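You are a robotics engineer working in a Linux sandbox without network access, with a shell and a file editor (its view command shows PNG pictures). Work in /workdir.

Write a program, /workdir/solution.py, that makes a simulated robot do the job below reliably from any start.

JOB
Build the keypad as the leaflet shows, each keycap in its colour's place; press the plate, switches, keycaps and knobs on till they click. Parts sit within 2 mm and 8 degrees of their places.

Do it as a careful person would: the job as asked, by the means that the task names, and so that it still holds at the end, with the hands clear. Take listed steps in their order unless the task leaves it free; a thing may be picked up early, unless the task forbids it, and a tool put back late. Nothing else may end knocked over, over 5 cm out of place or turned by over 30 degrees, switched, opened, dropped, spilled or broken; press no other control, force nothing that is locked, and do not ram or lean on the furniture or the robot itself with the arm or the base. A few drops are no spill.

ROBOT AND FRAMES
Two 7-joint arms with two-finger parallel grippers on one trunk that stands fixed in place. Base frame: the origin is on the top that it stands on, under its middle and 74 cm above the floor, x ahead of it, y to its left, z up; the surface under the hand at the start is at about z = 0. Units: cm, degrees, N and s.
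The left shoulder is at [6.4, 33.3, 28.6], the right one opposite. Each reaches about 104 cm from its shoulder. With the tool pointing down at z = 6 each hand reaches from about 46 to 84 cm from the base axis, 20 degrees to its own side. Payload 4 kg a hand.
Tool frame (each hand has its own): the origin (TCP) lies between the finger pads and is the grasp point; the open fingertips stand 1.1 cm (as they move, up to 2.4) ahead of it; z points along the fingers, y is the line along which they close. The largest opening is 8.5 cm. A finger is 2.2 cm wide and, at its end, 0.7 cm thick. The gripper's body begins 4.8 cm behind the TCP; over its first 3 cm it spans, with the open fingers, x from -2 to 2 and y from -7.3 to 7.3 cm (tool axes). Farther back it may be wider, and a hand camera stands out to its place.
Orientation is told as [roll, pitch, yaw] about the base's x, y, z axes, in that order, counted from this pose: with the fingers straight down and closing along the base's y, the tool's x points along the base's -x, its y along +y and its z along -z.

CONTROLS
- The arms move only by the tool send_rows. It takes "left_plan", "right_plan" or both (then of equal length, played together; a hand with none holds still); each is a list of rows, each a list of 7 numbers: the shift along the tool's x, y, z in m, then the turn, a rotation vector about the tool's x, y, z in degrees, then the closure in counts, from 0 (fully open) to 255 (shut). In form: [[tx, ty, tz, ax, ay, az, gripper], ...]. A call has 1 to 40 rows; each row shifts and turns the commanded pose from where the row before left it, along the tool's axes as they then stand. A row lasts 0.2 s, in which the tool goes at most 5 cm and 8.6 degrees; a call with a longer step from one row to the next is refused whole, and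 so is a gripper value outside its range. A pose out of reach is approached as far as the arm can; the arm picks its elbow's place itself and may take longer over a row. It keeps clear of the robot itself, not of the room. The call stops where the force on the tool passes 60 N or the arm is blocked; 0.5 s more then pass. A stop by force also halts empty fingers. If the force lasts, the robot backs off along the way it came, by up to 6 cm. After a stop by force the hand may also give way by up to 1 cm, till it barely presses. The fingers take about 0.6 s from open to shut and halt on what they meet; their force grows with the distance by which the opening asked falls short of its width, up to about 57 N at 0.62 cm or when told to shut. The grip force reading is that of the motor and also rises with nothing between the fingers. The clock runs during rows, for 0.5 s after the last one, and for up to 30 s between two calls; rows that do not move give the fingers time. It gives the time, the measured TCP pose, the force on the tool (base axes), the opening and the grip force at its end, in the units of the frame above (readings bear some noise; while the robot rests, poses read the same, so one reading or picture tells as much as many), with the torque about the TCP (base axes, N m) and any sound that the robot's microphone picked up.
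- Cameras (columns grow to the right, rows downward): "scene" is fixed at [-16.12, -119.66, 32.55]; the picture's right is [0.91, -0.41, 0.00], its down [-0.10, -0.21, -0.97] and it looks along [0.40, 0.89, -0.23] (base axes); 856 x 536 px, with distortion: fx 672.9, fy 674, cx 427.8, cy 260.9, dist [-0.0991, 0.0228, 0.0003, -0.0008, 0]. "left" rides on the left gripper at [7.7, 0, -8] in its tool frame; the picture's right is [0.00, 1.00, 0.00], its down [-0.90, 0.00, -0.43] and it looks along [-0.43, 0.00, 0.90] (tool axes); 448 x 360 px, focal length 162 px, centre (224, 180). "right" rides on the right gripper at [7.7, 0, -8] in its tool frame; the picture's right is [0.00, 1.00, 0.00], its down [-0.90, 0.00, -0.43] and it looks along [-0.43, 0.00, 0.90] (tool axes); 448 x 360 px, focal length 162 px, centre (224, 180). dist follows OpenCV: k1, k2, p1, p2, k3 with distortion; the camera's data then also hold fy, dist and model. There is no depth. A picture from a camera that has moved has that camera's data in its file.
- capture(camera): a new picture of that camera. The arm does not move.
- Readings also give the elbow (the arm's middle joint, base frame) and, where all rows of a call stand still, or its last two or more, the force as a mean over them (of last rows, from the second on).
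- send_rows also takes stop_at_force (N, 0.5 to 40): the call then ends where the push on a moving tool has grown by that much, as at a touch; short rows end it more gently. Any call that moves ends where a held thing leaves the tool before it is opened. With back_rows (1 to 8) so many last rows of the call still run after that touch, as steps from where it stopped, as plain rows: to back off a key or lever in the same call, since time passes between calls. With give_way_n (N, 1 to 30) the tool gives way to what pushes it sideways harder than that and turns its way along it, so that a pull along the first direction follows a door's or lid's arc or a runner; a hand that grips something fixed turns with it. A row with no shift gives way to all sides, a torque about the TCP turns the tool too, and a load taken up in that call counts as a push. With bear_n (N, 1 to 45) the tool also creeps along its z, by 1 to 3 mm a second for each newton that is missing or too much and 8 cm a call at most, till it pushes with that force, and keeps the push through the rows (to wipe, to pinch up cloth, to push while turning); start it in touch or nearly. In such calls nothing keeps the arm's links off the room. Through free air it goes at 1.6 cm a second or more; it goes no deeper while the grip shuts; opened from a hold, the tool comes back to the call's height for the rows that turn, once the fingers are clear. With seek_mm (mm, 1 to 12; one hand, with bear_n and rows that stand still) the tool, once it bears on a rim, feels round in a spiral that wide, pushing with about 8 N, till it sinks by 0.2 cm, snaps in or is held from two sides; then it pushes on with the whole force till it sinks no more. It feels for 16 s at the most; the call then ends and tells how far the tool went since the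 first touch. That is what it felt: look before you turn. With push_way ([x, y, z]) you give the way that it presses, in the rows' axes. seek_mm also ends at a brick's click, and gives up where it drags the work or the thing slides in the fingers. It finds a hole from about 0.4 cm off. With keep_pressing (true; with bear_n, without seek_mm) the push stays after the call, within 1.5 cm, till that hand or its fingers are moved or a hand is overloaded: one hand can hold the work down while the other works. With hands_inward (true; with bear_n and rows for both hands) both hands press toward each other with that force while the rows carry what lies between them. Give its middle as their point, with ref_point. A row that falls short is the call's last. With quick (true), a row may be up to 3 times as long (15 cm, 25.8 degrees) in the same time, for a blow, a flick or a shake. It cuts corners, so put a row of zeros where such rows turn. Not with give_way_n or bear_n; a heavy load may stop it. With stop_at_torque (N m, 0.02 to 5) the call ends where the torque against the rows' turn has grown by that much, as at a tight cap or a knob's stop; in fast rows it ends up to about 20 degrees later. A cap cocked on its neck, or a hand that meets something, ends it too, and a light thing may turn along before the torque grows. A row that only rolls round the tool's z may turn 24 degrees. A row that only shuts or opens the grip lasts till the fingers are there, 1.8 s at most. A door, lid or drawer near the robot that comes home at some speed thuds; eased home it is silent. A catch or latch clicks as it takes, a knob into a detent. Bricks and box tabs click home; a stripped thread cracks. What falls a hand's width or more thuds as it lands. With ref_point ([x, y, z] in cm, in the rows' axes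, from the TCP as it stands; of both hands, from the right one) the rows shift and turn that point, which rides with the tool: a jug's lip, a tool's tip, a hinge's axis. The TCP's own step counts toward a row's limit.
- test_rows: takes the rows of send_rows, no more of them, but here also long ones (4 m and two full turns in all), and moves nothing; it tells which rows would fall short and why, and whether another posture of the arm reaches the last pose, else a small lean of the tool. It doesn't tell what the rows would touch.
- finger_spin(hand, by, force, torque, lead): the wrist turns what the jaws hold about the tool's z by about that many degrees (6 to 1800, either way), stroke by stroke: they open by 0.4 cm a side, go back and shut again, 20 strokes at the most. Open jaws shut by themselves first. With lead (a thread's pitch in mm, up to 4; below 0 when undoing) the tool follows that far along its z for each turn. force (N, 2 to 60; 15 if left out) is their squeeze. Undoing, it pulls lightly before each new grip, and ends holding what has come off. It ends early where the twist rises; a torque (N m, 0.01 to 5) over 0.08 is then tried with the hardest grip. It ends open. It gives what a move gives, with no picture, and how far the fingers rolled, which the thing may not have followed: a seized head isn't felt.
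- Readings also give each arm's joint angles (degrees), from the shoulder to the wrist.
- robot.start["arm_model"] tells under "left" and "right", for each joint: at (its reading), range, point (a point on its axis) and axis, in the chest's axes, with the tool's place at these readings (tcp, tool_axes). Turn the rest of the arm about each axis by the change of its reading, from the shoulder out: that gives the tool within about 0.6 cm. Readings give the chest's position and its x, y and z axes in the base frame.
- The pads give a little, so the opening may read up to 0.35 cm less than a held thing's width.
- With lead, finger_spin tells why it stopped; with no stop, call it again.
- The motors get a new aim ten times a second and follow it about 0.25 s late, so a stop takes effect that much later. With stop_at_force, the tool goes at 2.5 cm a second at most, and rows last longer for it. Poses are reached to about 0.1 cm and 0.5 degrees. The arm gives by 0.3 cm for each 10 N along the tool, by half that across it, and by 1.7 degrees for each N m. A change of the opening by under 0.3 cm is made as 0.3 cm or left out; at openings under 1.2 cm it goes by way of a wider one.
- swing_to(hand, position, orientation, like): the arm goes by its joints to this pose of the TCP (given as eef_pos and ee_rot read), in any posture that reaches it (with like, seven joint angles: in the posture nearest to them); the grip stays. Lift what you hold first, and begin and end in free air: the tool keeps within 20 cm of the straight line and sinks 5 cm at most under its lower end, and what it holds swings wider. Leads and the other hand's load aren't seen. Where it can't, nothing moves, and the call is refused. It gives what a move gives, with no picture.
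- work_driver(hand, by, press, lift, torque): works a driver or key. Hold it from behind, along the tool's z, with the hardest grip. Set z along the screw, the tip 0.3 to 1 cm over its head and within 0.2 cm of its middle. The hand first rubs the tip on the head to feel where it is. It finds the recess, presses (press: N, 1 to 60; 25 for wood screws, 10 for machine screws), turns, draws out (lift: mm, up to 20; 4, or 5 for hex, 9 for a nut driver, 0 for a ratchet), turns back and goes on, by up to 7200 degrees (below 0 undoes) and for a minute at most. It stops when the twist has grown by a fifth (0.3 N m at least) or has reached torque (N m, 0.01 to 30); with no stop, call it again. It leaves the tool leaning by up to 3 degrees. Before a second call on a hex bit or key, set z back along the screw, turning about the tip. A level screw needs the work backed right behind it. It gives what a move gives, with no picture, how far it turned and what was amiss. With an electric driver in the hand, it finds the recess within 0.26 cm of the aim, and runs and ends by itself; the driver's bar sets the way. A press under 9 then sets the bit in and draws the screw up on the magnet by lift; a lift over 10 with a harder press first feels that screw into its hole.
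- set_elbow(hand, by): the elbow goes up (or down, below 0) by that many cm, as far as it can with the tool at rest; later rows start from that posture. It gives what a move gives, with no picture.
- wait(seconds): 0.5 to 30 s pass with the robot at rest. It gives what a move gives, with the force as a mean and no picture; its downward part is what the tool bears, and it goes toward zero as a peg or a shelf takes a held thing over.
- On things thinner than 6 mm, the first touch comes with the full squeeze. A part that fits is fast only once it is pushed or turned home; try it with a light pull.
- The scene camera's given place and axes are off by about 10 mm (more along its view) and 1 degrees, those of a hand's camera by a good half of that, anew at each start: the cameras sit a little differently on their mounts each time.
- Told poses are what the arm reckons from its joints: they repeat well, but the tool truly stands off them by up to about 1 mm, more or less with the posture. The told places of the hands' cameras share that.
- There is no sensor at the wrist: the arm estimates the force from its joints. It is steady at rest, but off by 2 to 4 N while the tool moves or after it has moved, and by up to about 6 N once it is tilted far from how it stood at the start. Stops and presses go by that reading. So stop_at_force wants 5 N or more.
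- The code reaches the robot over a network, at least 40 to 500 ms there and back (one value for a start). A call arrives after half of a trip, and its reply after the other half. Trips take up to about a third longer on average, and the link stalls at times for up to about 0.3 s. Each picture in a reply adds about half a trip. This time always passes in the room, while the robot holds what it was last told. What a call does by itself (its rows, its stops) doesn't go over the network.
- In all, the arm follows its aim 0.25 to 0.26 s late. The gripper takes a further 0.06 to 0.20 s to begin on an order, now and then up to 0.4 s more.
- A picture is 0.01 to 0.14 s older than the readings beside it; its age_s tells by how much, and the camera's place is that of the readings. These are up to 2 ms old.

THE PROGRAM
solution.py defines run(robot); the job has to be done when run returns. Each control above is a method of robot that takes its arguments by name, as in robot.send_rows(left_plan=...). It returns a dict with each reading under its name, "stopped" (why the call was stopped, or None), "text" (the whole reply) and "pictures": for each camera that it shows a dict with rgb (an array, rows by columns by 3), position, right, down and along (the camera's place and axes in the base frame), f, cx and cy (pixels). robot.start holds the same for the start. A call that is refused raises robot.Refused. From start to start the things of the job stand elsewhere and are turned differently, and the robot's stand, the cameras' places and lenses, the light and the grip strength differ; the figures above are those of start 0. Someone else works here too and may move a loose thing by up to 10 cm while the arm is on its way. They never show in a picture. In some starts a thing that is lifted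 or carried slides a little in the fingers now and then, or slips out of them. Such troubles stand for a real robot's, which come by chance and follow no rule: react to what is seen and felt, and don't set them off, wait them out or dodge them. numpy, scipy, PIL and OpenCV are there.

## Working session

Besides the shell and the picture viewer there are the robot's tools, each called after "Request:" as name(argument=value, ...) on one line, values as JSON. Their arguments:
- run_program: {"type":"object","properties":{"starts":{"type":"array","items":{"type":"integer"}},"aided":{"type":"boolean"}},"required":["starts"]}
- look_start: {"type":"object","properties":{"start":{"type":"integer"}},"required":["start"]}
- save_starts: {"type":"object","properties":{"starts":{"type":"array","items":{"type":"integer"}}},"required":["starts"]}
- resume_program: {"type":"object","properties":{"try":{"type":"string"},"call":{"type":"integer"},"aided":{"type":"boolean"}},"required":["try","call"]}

Start 0 reads:
t: 0.0
left_eef_pos: [37.18, -5.8, 29.62]
left_ee_rot: [0.0, 0.0, 0.0]
left_wrist_force: [0.0, 0.0, 0.0]
left_ft_torque: [0.01, -0.01, 0.0]
left_width: 8.51
left_grip_force: 0.0
left_joint angles: [52.9, 26.5, 3.1, 73.9, -1.4, 79.7, 130.1]
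left_elbow: [17.79, 18.3, 66.19]
right_eef_pos: [44.58, -53.34, 33.94]
right_ee_rot: [0.0, -0.1, 0.0]
right_wrist_force: [-0.1, 0.5, 0.1]
right_ft_torque: [-0.1, 0.0, 0.0]
right_width: 8.51
right_grip_force: 0.1
right_joint angles: [0.2, 19.2, 40.7, 81.1, -12.5, 84.2, -139.8]
right_elbow: [20.22, -33.69, 68.2]
chest position: [-0.0, -0.0, 28.57]
chest axes: [[1.0, -0.0004, 0.0], [0.0004, 1.0, 0.0], [0.0, 0.0, 1.0]]
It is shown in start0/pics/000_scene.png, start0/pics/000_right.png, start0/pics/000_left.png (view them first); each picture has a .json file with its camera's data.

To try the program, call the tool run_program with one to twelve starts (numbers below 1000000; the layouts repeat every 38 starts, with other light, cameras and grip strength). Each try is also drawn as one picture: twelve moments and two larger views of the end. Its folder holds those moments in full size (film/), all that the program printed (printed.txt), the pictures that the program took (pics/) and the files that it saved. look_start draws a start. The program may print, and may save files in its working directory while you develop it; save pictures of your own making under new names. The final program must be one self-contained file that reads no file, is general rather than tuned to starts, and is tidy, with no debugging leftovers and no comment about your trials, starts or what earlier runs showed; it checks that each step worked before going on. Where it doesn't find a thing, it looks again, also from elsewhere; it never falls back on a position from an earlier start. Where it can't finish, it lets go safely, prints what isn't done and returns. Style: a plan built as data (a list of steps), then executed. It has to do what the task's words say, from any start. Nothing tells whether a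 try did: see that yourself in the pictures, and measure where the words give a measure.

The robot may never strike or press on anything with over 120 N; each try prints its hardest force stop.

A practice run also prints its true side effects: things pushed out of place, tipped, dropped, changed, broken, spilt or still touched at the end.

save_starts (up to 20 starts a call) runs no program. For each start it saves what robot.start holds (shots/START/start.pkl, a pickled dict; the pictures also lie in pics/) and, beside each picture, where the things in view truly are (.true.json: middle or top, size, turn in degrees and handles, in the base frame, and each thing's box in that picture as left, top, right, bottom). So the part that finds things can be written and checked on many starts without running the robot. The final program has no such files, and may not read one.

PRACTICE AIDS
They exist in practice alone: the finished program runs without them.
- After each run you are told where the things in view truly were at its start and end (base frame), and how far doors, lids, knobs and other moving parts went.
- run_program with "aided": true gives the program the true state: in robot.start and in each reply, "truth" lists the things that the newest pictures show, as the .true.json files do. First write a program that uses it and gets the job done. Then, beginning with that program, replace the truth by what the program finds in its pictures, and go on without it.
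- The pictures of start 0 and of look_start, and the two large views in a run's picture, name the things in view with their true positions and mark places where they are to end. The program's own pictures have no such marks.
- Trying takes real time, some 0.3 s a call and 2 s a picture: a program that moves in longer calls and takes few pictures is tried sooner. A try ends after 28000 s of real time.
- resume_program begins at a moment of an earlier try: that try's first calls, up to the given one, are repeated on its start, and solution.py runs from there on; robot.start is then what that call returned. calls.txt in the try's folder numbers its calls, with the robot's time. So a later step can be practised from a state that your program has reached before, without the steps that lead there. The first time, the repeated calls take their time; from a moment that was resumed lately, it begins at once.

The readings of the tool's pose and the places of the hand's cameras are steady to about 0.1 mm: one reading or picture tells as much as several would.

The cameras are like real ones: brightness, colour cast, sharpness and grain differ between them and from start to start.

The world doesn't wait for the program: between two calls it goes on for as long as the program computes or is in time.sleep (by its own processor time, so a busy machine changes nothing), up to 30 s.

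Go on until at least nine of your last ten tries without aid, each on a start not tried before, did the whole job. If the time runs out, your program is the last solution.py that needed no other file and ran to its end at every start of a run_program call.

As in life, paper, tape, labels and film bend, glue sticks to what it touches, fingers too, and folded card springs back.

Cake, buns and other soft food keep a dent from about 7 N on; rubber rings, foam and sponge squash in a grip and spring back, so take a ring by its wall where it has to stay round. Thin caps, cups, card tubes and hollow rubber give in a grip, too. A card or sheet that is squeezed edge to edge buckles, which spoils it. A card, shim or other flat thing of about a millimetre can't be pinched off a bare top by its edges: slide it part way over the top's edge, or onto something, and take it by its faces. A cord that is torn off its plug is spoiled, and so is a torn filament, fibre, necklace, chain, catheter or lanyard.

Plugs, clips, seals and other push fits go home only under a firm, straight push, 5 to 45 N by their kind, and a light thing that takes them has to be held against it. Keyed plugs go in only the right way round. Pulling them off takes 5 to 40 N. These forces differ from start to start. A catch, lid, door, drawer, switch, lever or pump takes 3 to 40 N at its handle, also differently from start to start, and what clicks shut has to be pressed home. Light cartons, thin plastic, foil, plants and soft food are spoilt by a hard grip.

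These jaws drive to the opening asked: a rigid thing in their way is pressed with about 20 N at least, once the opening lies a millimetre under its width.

```bash
cd /workdir; ls -laR . | head -50; for f in start0/pics/*.json; do echo $f; cat $f; echo; done; nproc; python3 -V
```

```text
.:
total 16
drwxr-xr-x  4 agent agent 4096 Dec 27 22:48 .
drwxr-xr-x 22 root  root  4096 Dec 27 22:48 ..
drwxr-xr-x  2 agent agent 4096 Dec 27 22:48 pics
drwxr-xr-x  3 agent agent 4096 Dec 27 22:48 start0

./pics:
total 8
drwxr-xr-x 2 agent agent 4096 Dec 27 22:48 .
drwxr-xr-x 4 agent agent 4096 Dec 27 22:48 ..

./start0:
total 12
drwxr-xr-x 3 agent agent 4096 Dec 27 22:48 .
drwxr-xr-x 4 agent agent 4096 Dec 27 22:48 ..
drwxr-xr-x 2 agent agent 4096 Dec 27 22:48 pics

./start0/pics:
total 1264
drwxr-xr-x 2 agent agent   4096 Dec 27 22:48 .
drwxr-xr-x 3 agent agent   4096 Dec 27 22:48 ..
-rw-r--r-- 1 agent agent    194 Jan  1  1970 000_left.json
-rw-r--r-- 1 agent agent 264317 Jan  1  1970 000_left.png
-rw-r--r-- 1 agent agent    193 Jan  1  1970 000_right.json
-rw-r--r-- 1 agent agent 246258 Jan  1  1970 000_right.png
-rw-r--r-- 1 agent agent    276 Jan  1  1970 000_scene.json
-rw-r--r-- 1 agent agent 756154 Jan  1  1970 000_scene.png
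start0/pics/000_left.json
{"position": [29.55, -5.82, 37.53], "right": [0.0018, 1.0, -0.0004], "down": [0.9028, -0.0015, 0.4302], "along": [0.4302, -0.0011, -0.9028], "f": 161.7, "cx": 224.0, "cy": 180.0, "age_s": 0.021}
start0/pics/000_right.json
{"position": [36.84, -53.35, 41.99], "right": [0.0016, 1.0, -0.0005], "down": [0.902, -0.0013, 0.4317], "along": [0.4317, -0.0012, -0.902], "f": 161.7, "cx": 224.0, "cy": 180.0, "age_s": 0.034}
start0/pics/000_scene.json
{"position": [-16.12, -119.66, 32.55], "right": [0.9102, -0.4141, 0.0], "down": [-0.0955, -0.2099, -0.9731], "along": [0.403, 0.8857, -0.2306], "f": 672.9, "cx": 427.8, "cy": 260.9, "fy": 674.0, "dist": [-0.0991, 0.0228, 0.0003, -0.0008, 0], "model": "radial", "age_s": 0.052}
2
Python 3.13.15
```

View /workdir/start0/pics/000_scene.png

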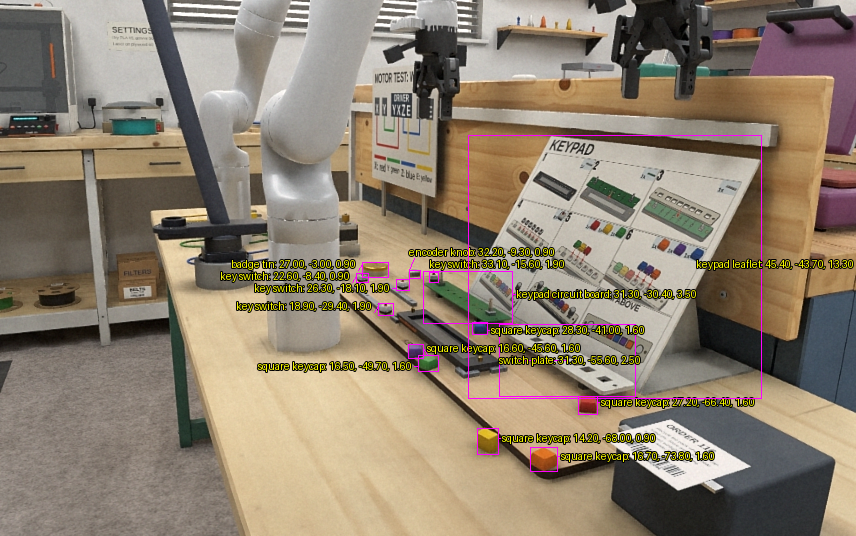

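View /workdir/start0/pics/000_right.png

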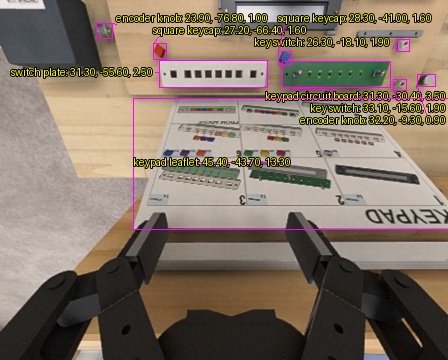

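View /workdir/start0/pics/000_left.png

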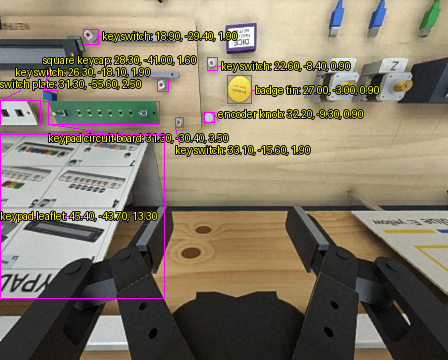

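Request:
save_starts(starts=[0,1,2,3,4,5,6,7,8,9,10,11,12,13,14,15,16,17,18,19])

```text
shots/0: start.pkl, pics/000_scene.true.json, pics/000_right.true.json, pics/000_left.true.json
shots/1: start.pkl, pics/000_scene.true.json, pics/000_right.true.json, pics/000_left.true.json
shots/2: start.pkl, pics/000_scene.true.json, pics/000_right.true.json, pics/000_left.true.json
shots/3: start.pkl, pics/000_scene.true.json, pics/000_right.true.json, pics/000_left.true.json
shots/4: start.pkl, pics/000_scene.true.json, pics/000_right.true.json, pics/000_left.true.json
shots/5: start.pkl, pics/000_scene.true.json, pics/000_right.true.json, pics/000_left.true.json
shots/6: start.pkl, pics/000_scene.true.json, pics/000_right.true.json, pics/000_left.true.json
shots/7: start.pkl, pics/000_scene.true.json, pics/000_right.true.json, pics/000_left.true.json
shots/8: start.pkl, pics/000_scene.true.json, pics/000_right.true.json, pics/000_left.true.json
shots/9: start.pkl, pics/000_scene.true.json, pics/000_right.true.json, pics/000_left.true.json
shots/10: start.pkl, pics/000_scene.true.json, pics/000_right.true.json, pics/000_left.true.json
shots/11: start.pkl, pics/000_scene.true.json, pics/000_right.true.json, pics/000_left.true.json
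shots/12: start.pkl, pics/000_scene.true.json, pics/000_right.true.json, pics/000_left.true.json
shots/13: start.pkl, pics/000_scene.true.json, pics/000_right.true.json, pics/000_left.true.json
shots/14: start.pkl, pics/000_scene.true.json, pics/000_right.true.json, pics/000_left.true.json
shots/15: start.pkl, pics/000_scene.true.json, pics/000_right.true.json, pics/000_left.true.json
shots/16: start.pkl, pics/000_scene.true.json, pics/000_right.true.json, pics/000_left.true.json
shots/17: start.pkl, pics/000_scene.true.json, pics/000_right.true.json, pics/000_left.true.json
shots/18: start.pkl, pics/000_scene.true.json, pics/000_right.true.json, pics/000_left.true.json
shots/19: start.pkl, pics/000_scene.true.json, pics/000_right.true.json, pics/000_left.true.json
```

Request:
look_start(start=1)

```text
t: 0.0
left_eef_pos: [37.5, -3.0, 26.86]
left_ee_rot: [0.0, 0.0, 0.0]
left_wrist_force: [-0.1, -0.1, 0.2]
left_ft_torque: [-0.02, -0.04, 0.03]
left_width: 8.52
left_grip_force: 0.0
left_joint angles: [44.3, 25.2, -6.7, 81.5, 3.0, 73.5, 128.8]
left_elbow: [19.09, 20.89, 66.71]
right_eef_pos: [6.23, -67.74, 34.42]
right_ee_rot: [0.0, 0.0, 0.0]
right_wrist_force: [-0.1, 0.3, -0.4]
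right_ft_torque: [-0.05, -0.03, -0.02]
right_width: 8.52
right_grip_force: 0.0
right_joint angles: [-71.9, 4.8, 19.8, 94.8, -1.7, 80.6, -88.1]
right_elbow: [6.59, -36.7, 70.5]
chest position: [-0.0, 0.0, 28.6]
chest axes: [[1.0, -0.0004, 0.0], [0.0004, 1.0, 0.0], [0.0, 0.0, 1.0]]
pictures: runs/002_start1/pics/000_scene.png, runs/002_start1/pics/000_right.png, runs/002_start1/pics/000_left.png
```

```bash
cd /workdir; for c in scene right left; do echo $c; python3 -c "
import json
d=json.load(open('shots/0/pics/000_$c.true.json'))
if isinstance(d,list):
  for x in d: print(x)
else: print(d)
"; done; python3 -c "
import pickle
d=pickle.load(open('shots/0/start.pkl','rb'))
for k,v in d.items():
  if k!='pictures': print(k,v)
  else:
    for c in v: print(c,{a:(b if a!='rgb' else b.shape) for a,b in v[c].items()})
"; pip list 2>/dev/null
```

```text
scene
{'time_s': 0.0, 'things': [{'name': 'keypad circuit board', 'centre': [31.3, -30.4, 3.5], 'size': [21.4, 4.4, 2.6], 'yaw': -90.0, 'tilt': 0, 'foot_top_z': [2.2, 4.8], 'box': [423, 271, 512, 323]}, {'name': 'switch plate', 'centre': [31.3, -55.6, 2.5], 'size': [21.6, 4.6, 0.5], 'yaw': -90.0, 'tilt': 0, 'foot_top_z': [2.2, 2.7], 'box': [499, 324, 635, 396]}, {'name': 'key switch', 'centre': [22.6, -8.4, 0.9], 'size': [1.6, 1.6, 1.8], 'yaw': 20.0, 'tilt': 0, 'foot_top_z': [0.0, 1.8], 'box': [356, 273, 368, 282]}, {'name': 'key switch', 'centre': [18.9, -29.4, 1.9], 'size': [1.6, 1.6, 1.8], 'yaw': -61.0, 'tilt': 0, 'foot_top_z': [1.0, 2.8], 'box': [378, 303, 393, 315]}, {'name': 'key switch', 'centre': [33.1, -15.6, 1.9], 'size': [1.6, 1.6, 1.8], 'yaw': 161.0, 'tilt': 0, 'foot_top_z': [1.0, 2.8], 'box': [429, 272, 438, 282]}, {'name': 'key switch', 'centre': [26.3, -18.1, 1.9], 'size': [1.6, 1.6, 1.8], 'yaw': -70.0, 'tilt':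 0, 'foot_top_z': [1.0, 2.8], 'box': [396, 279, 409, 290]}, {'name': 'square keycap', 'centre': [16.5, -49.7, 1.6], 'size': [1.8, 1.8, 1.1], 'yaw': -68.0, 'tilt': 0, 'foot_top_z': [1.0, 2.1], 'box': [418, 355, 438, 371]}, {'name': 'square keycap', 'centre': [14.2, -68.0, 0.9], 'size': [1.8, 1.8, 1.1], 'yaw': 16.0, 'tilt': 93, 'foot_top_z': [0.0, 1.8], 'box': [477, 428, 498, 454]}, {'name': 'square keycap', 'centre': [27.2, -66.4, 1.6], 'size': [1.8, 1.8, 1.1], 'yaw': -36.0, 'tilt': 0, 'foot_top_z': [1.0, 2.1], 'box': [578, 396, 597, 414]}, {'name': 'square keycap', 'centre': [28.3, -41.0, 1.6], 'size': [1.8, 1.8, 1.1], 'yaw': 159.0, 'tilt': 0, 'foot_top_z': [1.0, 2.1], 'box': [472, 322, 487, 334]}, {'name': 'square keycap', 'centre': [16.6, -45.6, 1.6], 'size': [1.8, 1.8, 1.1], 'yaw': 161.0, 'tilt': 0, 'foot_top_z': [1.0, 2.1], 'box': [408, 344, 423, 358]}, {'name': 'square keycap', 'centre': [16.7, -73.8, 1.6], 'size': [1.8, 1.8, 1.1], 'yaw': 13.0, 'tilt': 0, 'foot_top_z': [1.0, 2.1], 'box': [530, 447, 557, 471]}, {'name': 'encoder knob', 'centre': [32.2, -9.3, 0.9], 'size': [2.0, 2.0, 1.7], 'yaw': 77.0, 'tilt': 0, 'foot_top_z': [0.0, 1.7], 'box': [409, 270, 420, 278]}, {'name': 'encoder knob', 'centre': [23.9, -76.8, 1.0], 'size': [2.0, 2.0, 1.7], 'yaw': -179.0, 'tilt': 90, 'foot_top_z': [-0.4, 2.4]}, {'name': 'keypad leaflet', 'centre': [45.4, -43.7, 13.3], 'size': [42.0, 19.3, 26.5], 'yaw': -90.0, 'tilt': 0, 'foot_top_z': [0.0, 26.5], 'box': [468, 135, 761, 398]}, {'name': 'badge tin', 'centre': [27.0, -3.0, 0.9], 'size': [4.7, 4.7, 1.7], 'yaw': -100.0, 'tilt': 0, 'foot_top_z': [0.0, 1.7], 'box': [362, 262, 388, 277]}]}
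right
{'time_s': 0.0, 'things': [{'name': 'keypad circuit board', 'centre': [31.3, -30.4, 3.5], 'size': [21.4, 4.4, 2.6], 'yaw': -90.0, 'tilt': 0, 'foot_top_z': [2.2, 4.8], 'box': [282, 61, 390, 87]}, {'name': 'switch plate', 'centre': [31.3, -55.6, 2.5], 'size': [21.6, 4.6, 0.5], 'yaw': -90.0, 'tilt': 0, 'foot_top_z': [2.2, 2.7], 'box': [159, 60, 267, 87]}, {'name': 'key switch', 'centre': [22.6, -8.4, 0.9], 'size': [1.6, 1.6, 1.8], 'yaw': 20.0, 'tilt': 0, 'foot_top_z': [0.0, 1.8]}, {'name': 'key switch', 'centre': [18.9, -29.4, 1.9], 'size': [1.6, 1.6, 1.8], 'yaw': -61.0, 'tilt': 0, 'foot_top_z': [1.0, 2.8]}, {'name': 'key switch', 'centre': [33.1, -15.6, 1.9], 'size': [1.6, 1.6, 1.8], 'yaw': 161.0, 'tilt': 0, 'foot_top_z': [1.0, 2.8], 'box': [393, 79, 406, 90]}, {'name': 'key switch', 'centre': [26.3, -18.1, 1.9], 'size': [1.6, 1.6, 1.8], 'yaw': -70.0, 'tilt': 0, 'foot_top_z': [1.0, 2.8], 'box': [396, 39, 409, 51]}, {'name': 'square keycap', 'centre': [16.5, -49.7, 1.6], 'size': [1.8, 1.8, 1.1], 'yaw': -68.0, 'tilt': 0, 'foot_top_z': [1.0, 2.1]}, {'name': 'square keycap', 'centre': [14.2, -68.0, 0.9], 'size': [1.8, 1.8, 1.1], 'yaw': 16.0, 'tilt': 93, 'foot_top_z': [0.0, 1.8]}, {'name': 'square keycap', 'centre': [27.2, -66.4, 1.6], 'size': [1.8, 1.8, 1.1], 'yaw': -36.0, 'tilt': 0, 'foot_top_z': [1.0, 2.1], 'box': [153, 43, 166, 59]}, {'name': 'square keycap', 'centre': [28.3, -41.0, 1.6], 'size': [1.8, 1.8, 1.1], 'yaw': 159.0, 'tilt': 0, 'foot_top_z': [1.0, 2.1], 'box': [278, 51, 291, 64]}, {'name': 'square keycap', 'centre': [16.6, -45.6, 1.6], 'size': [1.8, 1.8, 1.1], 'yaw': 161.0, 'tilt': 0, 'foot_top_z': [1.0, 2.1]}, {'name': 'square keycap', 'centre': [16.7, -73.8, 1.6], 'size': [1.8, 1.8, 1.1], 'yaw': 13.0, 'tilt': 0, 'foot_top_z': [1.0, 2.1]}, {'name': 'encoder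 knob', 'centre': [32.2, -9.3, 0.9], 'size': [2.0, 2.0, 1.7], 'yaw': 77.0, 'tilt': 0, 'foot_top_z': [0.0, 1.7], 'box': [417, 74, 435, 86]}, {'name': 'encoder knob', 'centre': [23.9, -76.8, 1.0], 'size': [2.0, 2.0, 1.7], 'yaw': -179.0, 'tilt': 90, 'foot_top_z': [-0.4, 2.4], 'box': [96, 23, 112, 38]}, {'name': 'keypad leaflet', 'centre': [45.4, -43.7, 13.3], 'size': [42.0, 19.3, 26.5], 'yaw': -90.0, 'tilt': 0, 'foot_top_z': [0.0, 26.5], 'box': [133, 98, 448, 229]}, {'name': 'badge tin', 'centre': [27.0, -3.0, 0.9], 'size': [4.7, 4.7, 1.7], 'yaw': -100.0, 'tilt': 0, 'foot_top_z': [0.0, 1.7]}]}
left
{'time_s': 0.0, 'things': [{'name': 'keypad circuit board', 'centre': [31.3, -30.4, 3.5], 'size': [21.4, 4.4, 2.6], 'yaw': -90.0, 'tilt': 0, 'foot_top_z': [2.2, 4.8], 'box': [48, 101, 159, 124]}, {'name': 'switch plate', 'centre': [31.3, -55.6, 2.5], 'size': [21.6, 4.6, 0.5], 'yaw': -90.0, 'tilt': 0, 'foot_top_z': [2.2, 2.7], 'box': [0, 100, 40, 125]}, {'name': 'key switch', 'centre': [22.6, -8.4, 0.9], 'size': [1.6, 1.6, 1.8], 'yaw': 20.0, 'tilt': 0, 'foot_top_z': [0.0, 1.8], 'box': [207, 57, 217, 70]}, {'name': 'key switch', 'centre': [18.9, -29.4, 1.9], 'size': [1.6, 1.6, 1.8], 'yaw': -61.0, 'tilt': 0, 'foot_top_z': [1.0, 2.8], 'box': [83, 29, 98, 44]}, {'name': 'key switch', 'centre': [33.1, -15.6, 1.9], 'size': [1.6, 1.6, 1.8], 'yaw': 161.0, 'tilt': 0, 'foot_top_z': [1.0, 2.8], 'box': [175, 117, 183, 127]}, {'name': 'key switch', 'centre': [26.3, -18.1, 1.9], 'size': [1.6, 1.6, 1.8], 'yaw': -70.0, 'tilt': 0, 'foot_top_z': [1.0, 2.8], 'box': [157, 79, 168, 91]}, {'name': 'square keycap', 'centre': [16.5, -49.7, 1.6], 'size': [1.8, 1.8, 1.1], 'yaw': -68.0, 'tilt': 0, 'foot_top_z': [1.0, 2.1]}, {'name': 'square keycap', 'centre': [14.2, -68.0, 0.9], 'size': [1.8, 1.8, 1.1], 'yaw':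 16.0, 'tilt': 93, 'foot_top_z': [0.0, 1.8]}, {'name': 'square keycap', 'centre': [27.2, -66.4, 1.6], 'size': [1.8, 1.8, 1.1], 'yaw': -36.0, 'tilt': 0, 'foot_top_z': [1.0, 2.1]}, {'name': 'square keycap', 'centre': [28.3, -41.0, 1.6], 'size': [1.8, 1.8, 1.1], 'yaw': 159.0, 'tilt': 0, 'foot_top_z': [1.0, 2.1], 'box': [43, 90, 57, 101]}, {'name': 'square keycap', 'centre': [16.6, -45.6, 1.6], 'size': [1.8, 1.8, 1.1], 'yaw': 161.0, 'tilt': 0, 'foot_top_z': [1.0, 2.1]}, {'name': 'square keycap', 'centre': [16.7, -73.8, 1.6], 'size': [1.8, 1.8, 1.1], 'yaw': 13.0, 'tilt': 0, 'foot_top_z': [1.0, 2.1]}, {'name': 'encoder knob', 'centre': [32.2, -9.3, 0.9], 'size': [2.0, 2.0, 1.7], 'yaw': 77.0, 'tilt': 0, 'foot_top_z': [0.0, 1.7], 'box': [204, 112, 214, 122]}, {'name': 'encoder knob', 'centre': [23.9, -76.8, 1.0], 'size': [2.0, 2.0, 1.7], 'yaw': -179.0, 'tilt': 90, 'foot_top_z': [-0.4, 2.4]}, {'name': 'keypad leaflet', 'centre': [45.4, -43.7, 13.3], 'size': [42.0, 19.3, 26.5], 'yaw': -90.0, 'tilt': 0, 'foot_top_z': [0.0, 26.5], 'box': [0, 134, 164, 298]}, {'name': 'badge tin', 'centre': [27.0, -3.0, 0.9], 'size': [4.7, 4.7, 1.7], 'yaw': -100.0, 'tilt': 0, 'foot_top_z': [0.0, 1.7], 'box': [227, 75, 251, 103]}]}
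stopped None
text t: 0.0
left_eef_pos: [37.18, -5.8, 29.62]
left_ee_rot: [0.0, 0.0, 0.0]
left_wrist_force: [0.0, 0.0, 0.0]
left_ft_torque: [0.01, -0.01, 0.0]
left_width: 8.51
left_grip_force: 0.0
left_joint angles: [52.9, 26.5, 3.1, 73.9, -1.4, 79.7, 130.1]
left_elbow: [17.79, 18.3, 66.19]
right_eef_pos: [44.58, -53.34, 33.94]
right_ee_rot: [0.0, -0.1, 0.0]
right_wrist_force: [-0.1, 0.5, 0.1]
right_ft_torque: [-0.1, 0.0, 0.0]
right_width: 8.51
right_grip_force: 0.1
right_joint angles: [0.2, 19.2, 40.7, 81.1, -12.5, 84.2, -139.8]
right_elbow: [20.22, -33.69, 68.2]
chest position: [-0.0, -0.0, 28.57]
chest axes: [[1.0, -0.0004, 0.0], [0.0004, 1.0, 0.0], [0.0, 0.0, 1.0]]
t 0.0
left_eef_pos [37.18, -5.8, 29.62]
left_ee_rot [0.0, 0.0, 0.0]
left_wrist_force [0.0, 0.0, 0.0]
left_ft_torque [0.01, -0.01, 0.0]
left_width 8.51
left_grip_force 0.0
left_joint angles [52.9, 26.5, 3.1, 73.9, -1.4, 79.7, 130.1]
left_elbow [17.79, 18.3, 66.19]
right_eef_pos [44.58, -53.34, 33.94]
right_ee_rot [0.0, -0.1, 0.0]
right_wrist_force [-0.1, 0.5, 0.1]
right_ft_torque [-0.1, 0.0, 0.0]
right_width 8.51
right_grip_force 0.1
right_joint angles [0.2, 19.2, 40.7, 81.1, -12.5, 84.2, -139.8]
right_elbow [20.22, -33.69, 68.2]
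chest position [-0.0, -0.0, 28.57]
chest axes [[1.0, -0.0004, 0.0], [0.0004, 1.0, 0.0], [0.0, 0.0, 1.0]]
scene {'position': array([ -16.12, -119.66,   32.55]), 'right': array([ 0.9102, -0.4141,  0.    ]), 'down': array([-0.0955, -0.2099, -0.9731]), 'along': array([ 0.403 ,  0.8857, -0.2306]), 'f': 672.9, 'cx': 427.8, 'cy': 260.9, 'fy': 674.0, 'dist': array([-0.0991,  0.0228,  0.0003, -0.0008,  0.    ]), 'model': 'radial', 'age_s': 0.052, 'rgb': (536, 856, 3)}
right {'position': array([ 36.84, -53.35,  41.99]), 'right': array([ 1.6e-03,  1.0e+00, -5.0e-04]), 'down': array([ 0.902 , -0.0013,  0.4317]), 'along': array([ 0.4317, -0.0012, -0.902 ]), 'f': 161.7, 'cx': 224.0, 'cy': 180.0, 'age_s': 0.034, 'rgb': (360, 448, 3)}
left {'position': array([29.55, -5.82, 37.53]), 'right': array([ 1.8e-03,  1.0e+00, -4.0e-04]), 'down': array([ 0.9028, -0.0015,  0.4302]), 'along': array([ 0.4302, -0.0011, -0.9028]), 'f': 161.7, 'cx': 224.0, 'cy': 180.0, 'age_s': 0.021, 'rgb': (360, 448, 3)}
arm_model {'left': {'at': [52.93, 26.5, 3.12, 73.87, -1.42, 79.65, 130.13], 'range': [[-175.0, 175.0], [-126.0, 126.0], [-175.0, 175.0], [2.0, 145.0], [-175.0, 175.0], [-117.0, 117.0], [-175.0, 175.0]], 'point': [[6.0, 33.0, -12.83], [6.43, 33.32, 0.0], [12.6, 26.22, 18.83], [17.77, 18.32, 37.64], [30.49, 2.23, 33.89], [37.19, -5.75, 31.99], [37.17, -5.77, 15.24]], 'axis': [[0.0, 0.0, -1.0], [0.7979, 0.6028, 0.0], [0.269, -0.3561, 0.8949], [0.7674, 0.6407, 0.0243], [0.6338, -0.7524, -0.1793], [0.7648, 0.6443, -0.0001], [0.0001, -0.0003, -1.0]], 'slides': [False, False, False, False, False, False, False], 'tcp': [37.18, -5.77, 1.04], 'tool_axes': [[-1.0, 0.0003, -0.0001], [0.0003, 1.0, -0.0003], [0.0001, -0.0003, -1.0]]}, 'right': {'at': [0.16, 19.23, 40.7, 81.06, -12.49, 84.21, -139.81], 'range': [[-175.0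, 175.0], [-126.0, 126.0], [-175.0, 175.0], [2.0, 145.0], [-175.0, 175.0], [-117.0, 117.0], [-175.0, 175.0]], 'point': [[6.0, -33.0, -12.83], [6.0, -33.54, 0.0], [12.93, -34.16, 19.87], [20.25, -33.65, 39.6], [36.49, -46.55, 37.37], [44.55, -53.34, 36.32], [44.58, -53.33, 19.57]], 'axis': [[0.0, 0.0, 1.0], [-0.0028, 1.0, 0.0], [-0.3294, -0.0009, -0.9442], [0.6136, 0.7599, -0.2148], [-0.7601, 0.6421, 0.1], [0.6453, 0.7639, 0.0005], [-0.0011, 0.0003, 1.0]], 'slides': [False, False, False, False, False, False, False], 'tcp': [44.59, -53.33, 5.37], 'tool_axes': [[-1.0, 0.0001, -0.0011], [0.0001, 1.0, -0.0003], [0.0011, -0.0003, -1.0]]}}
```

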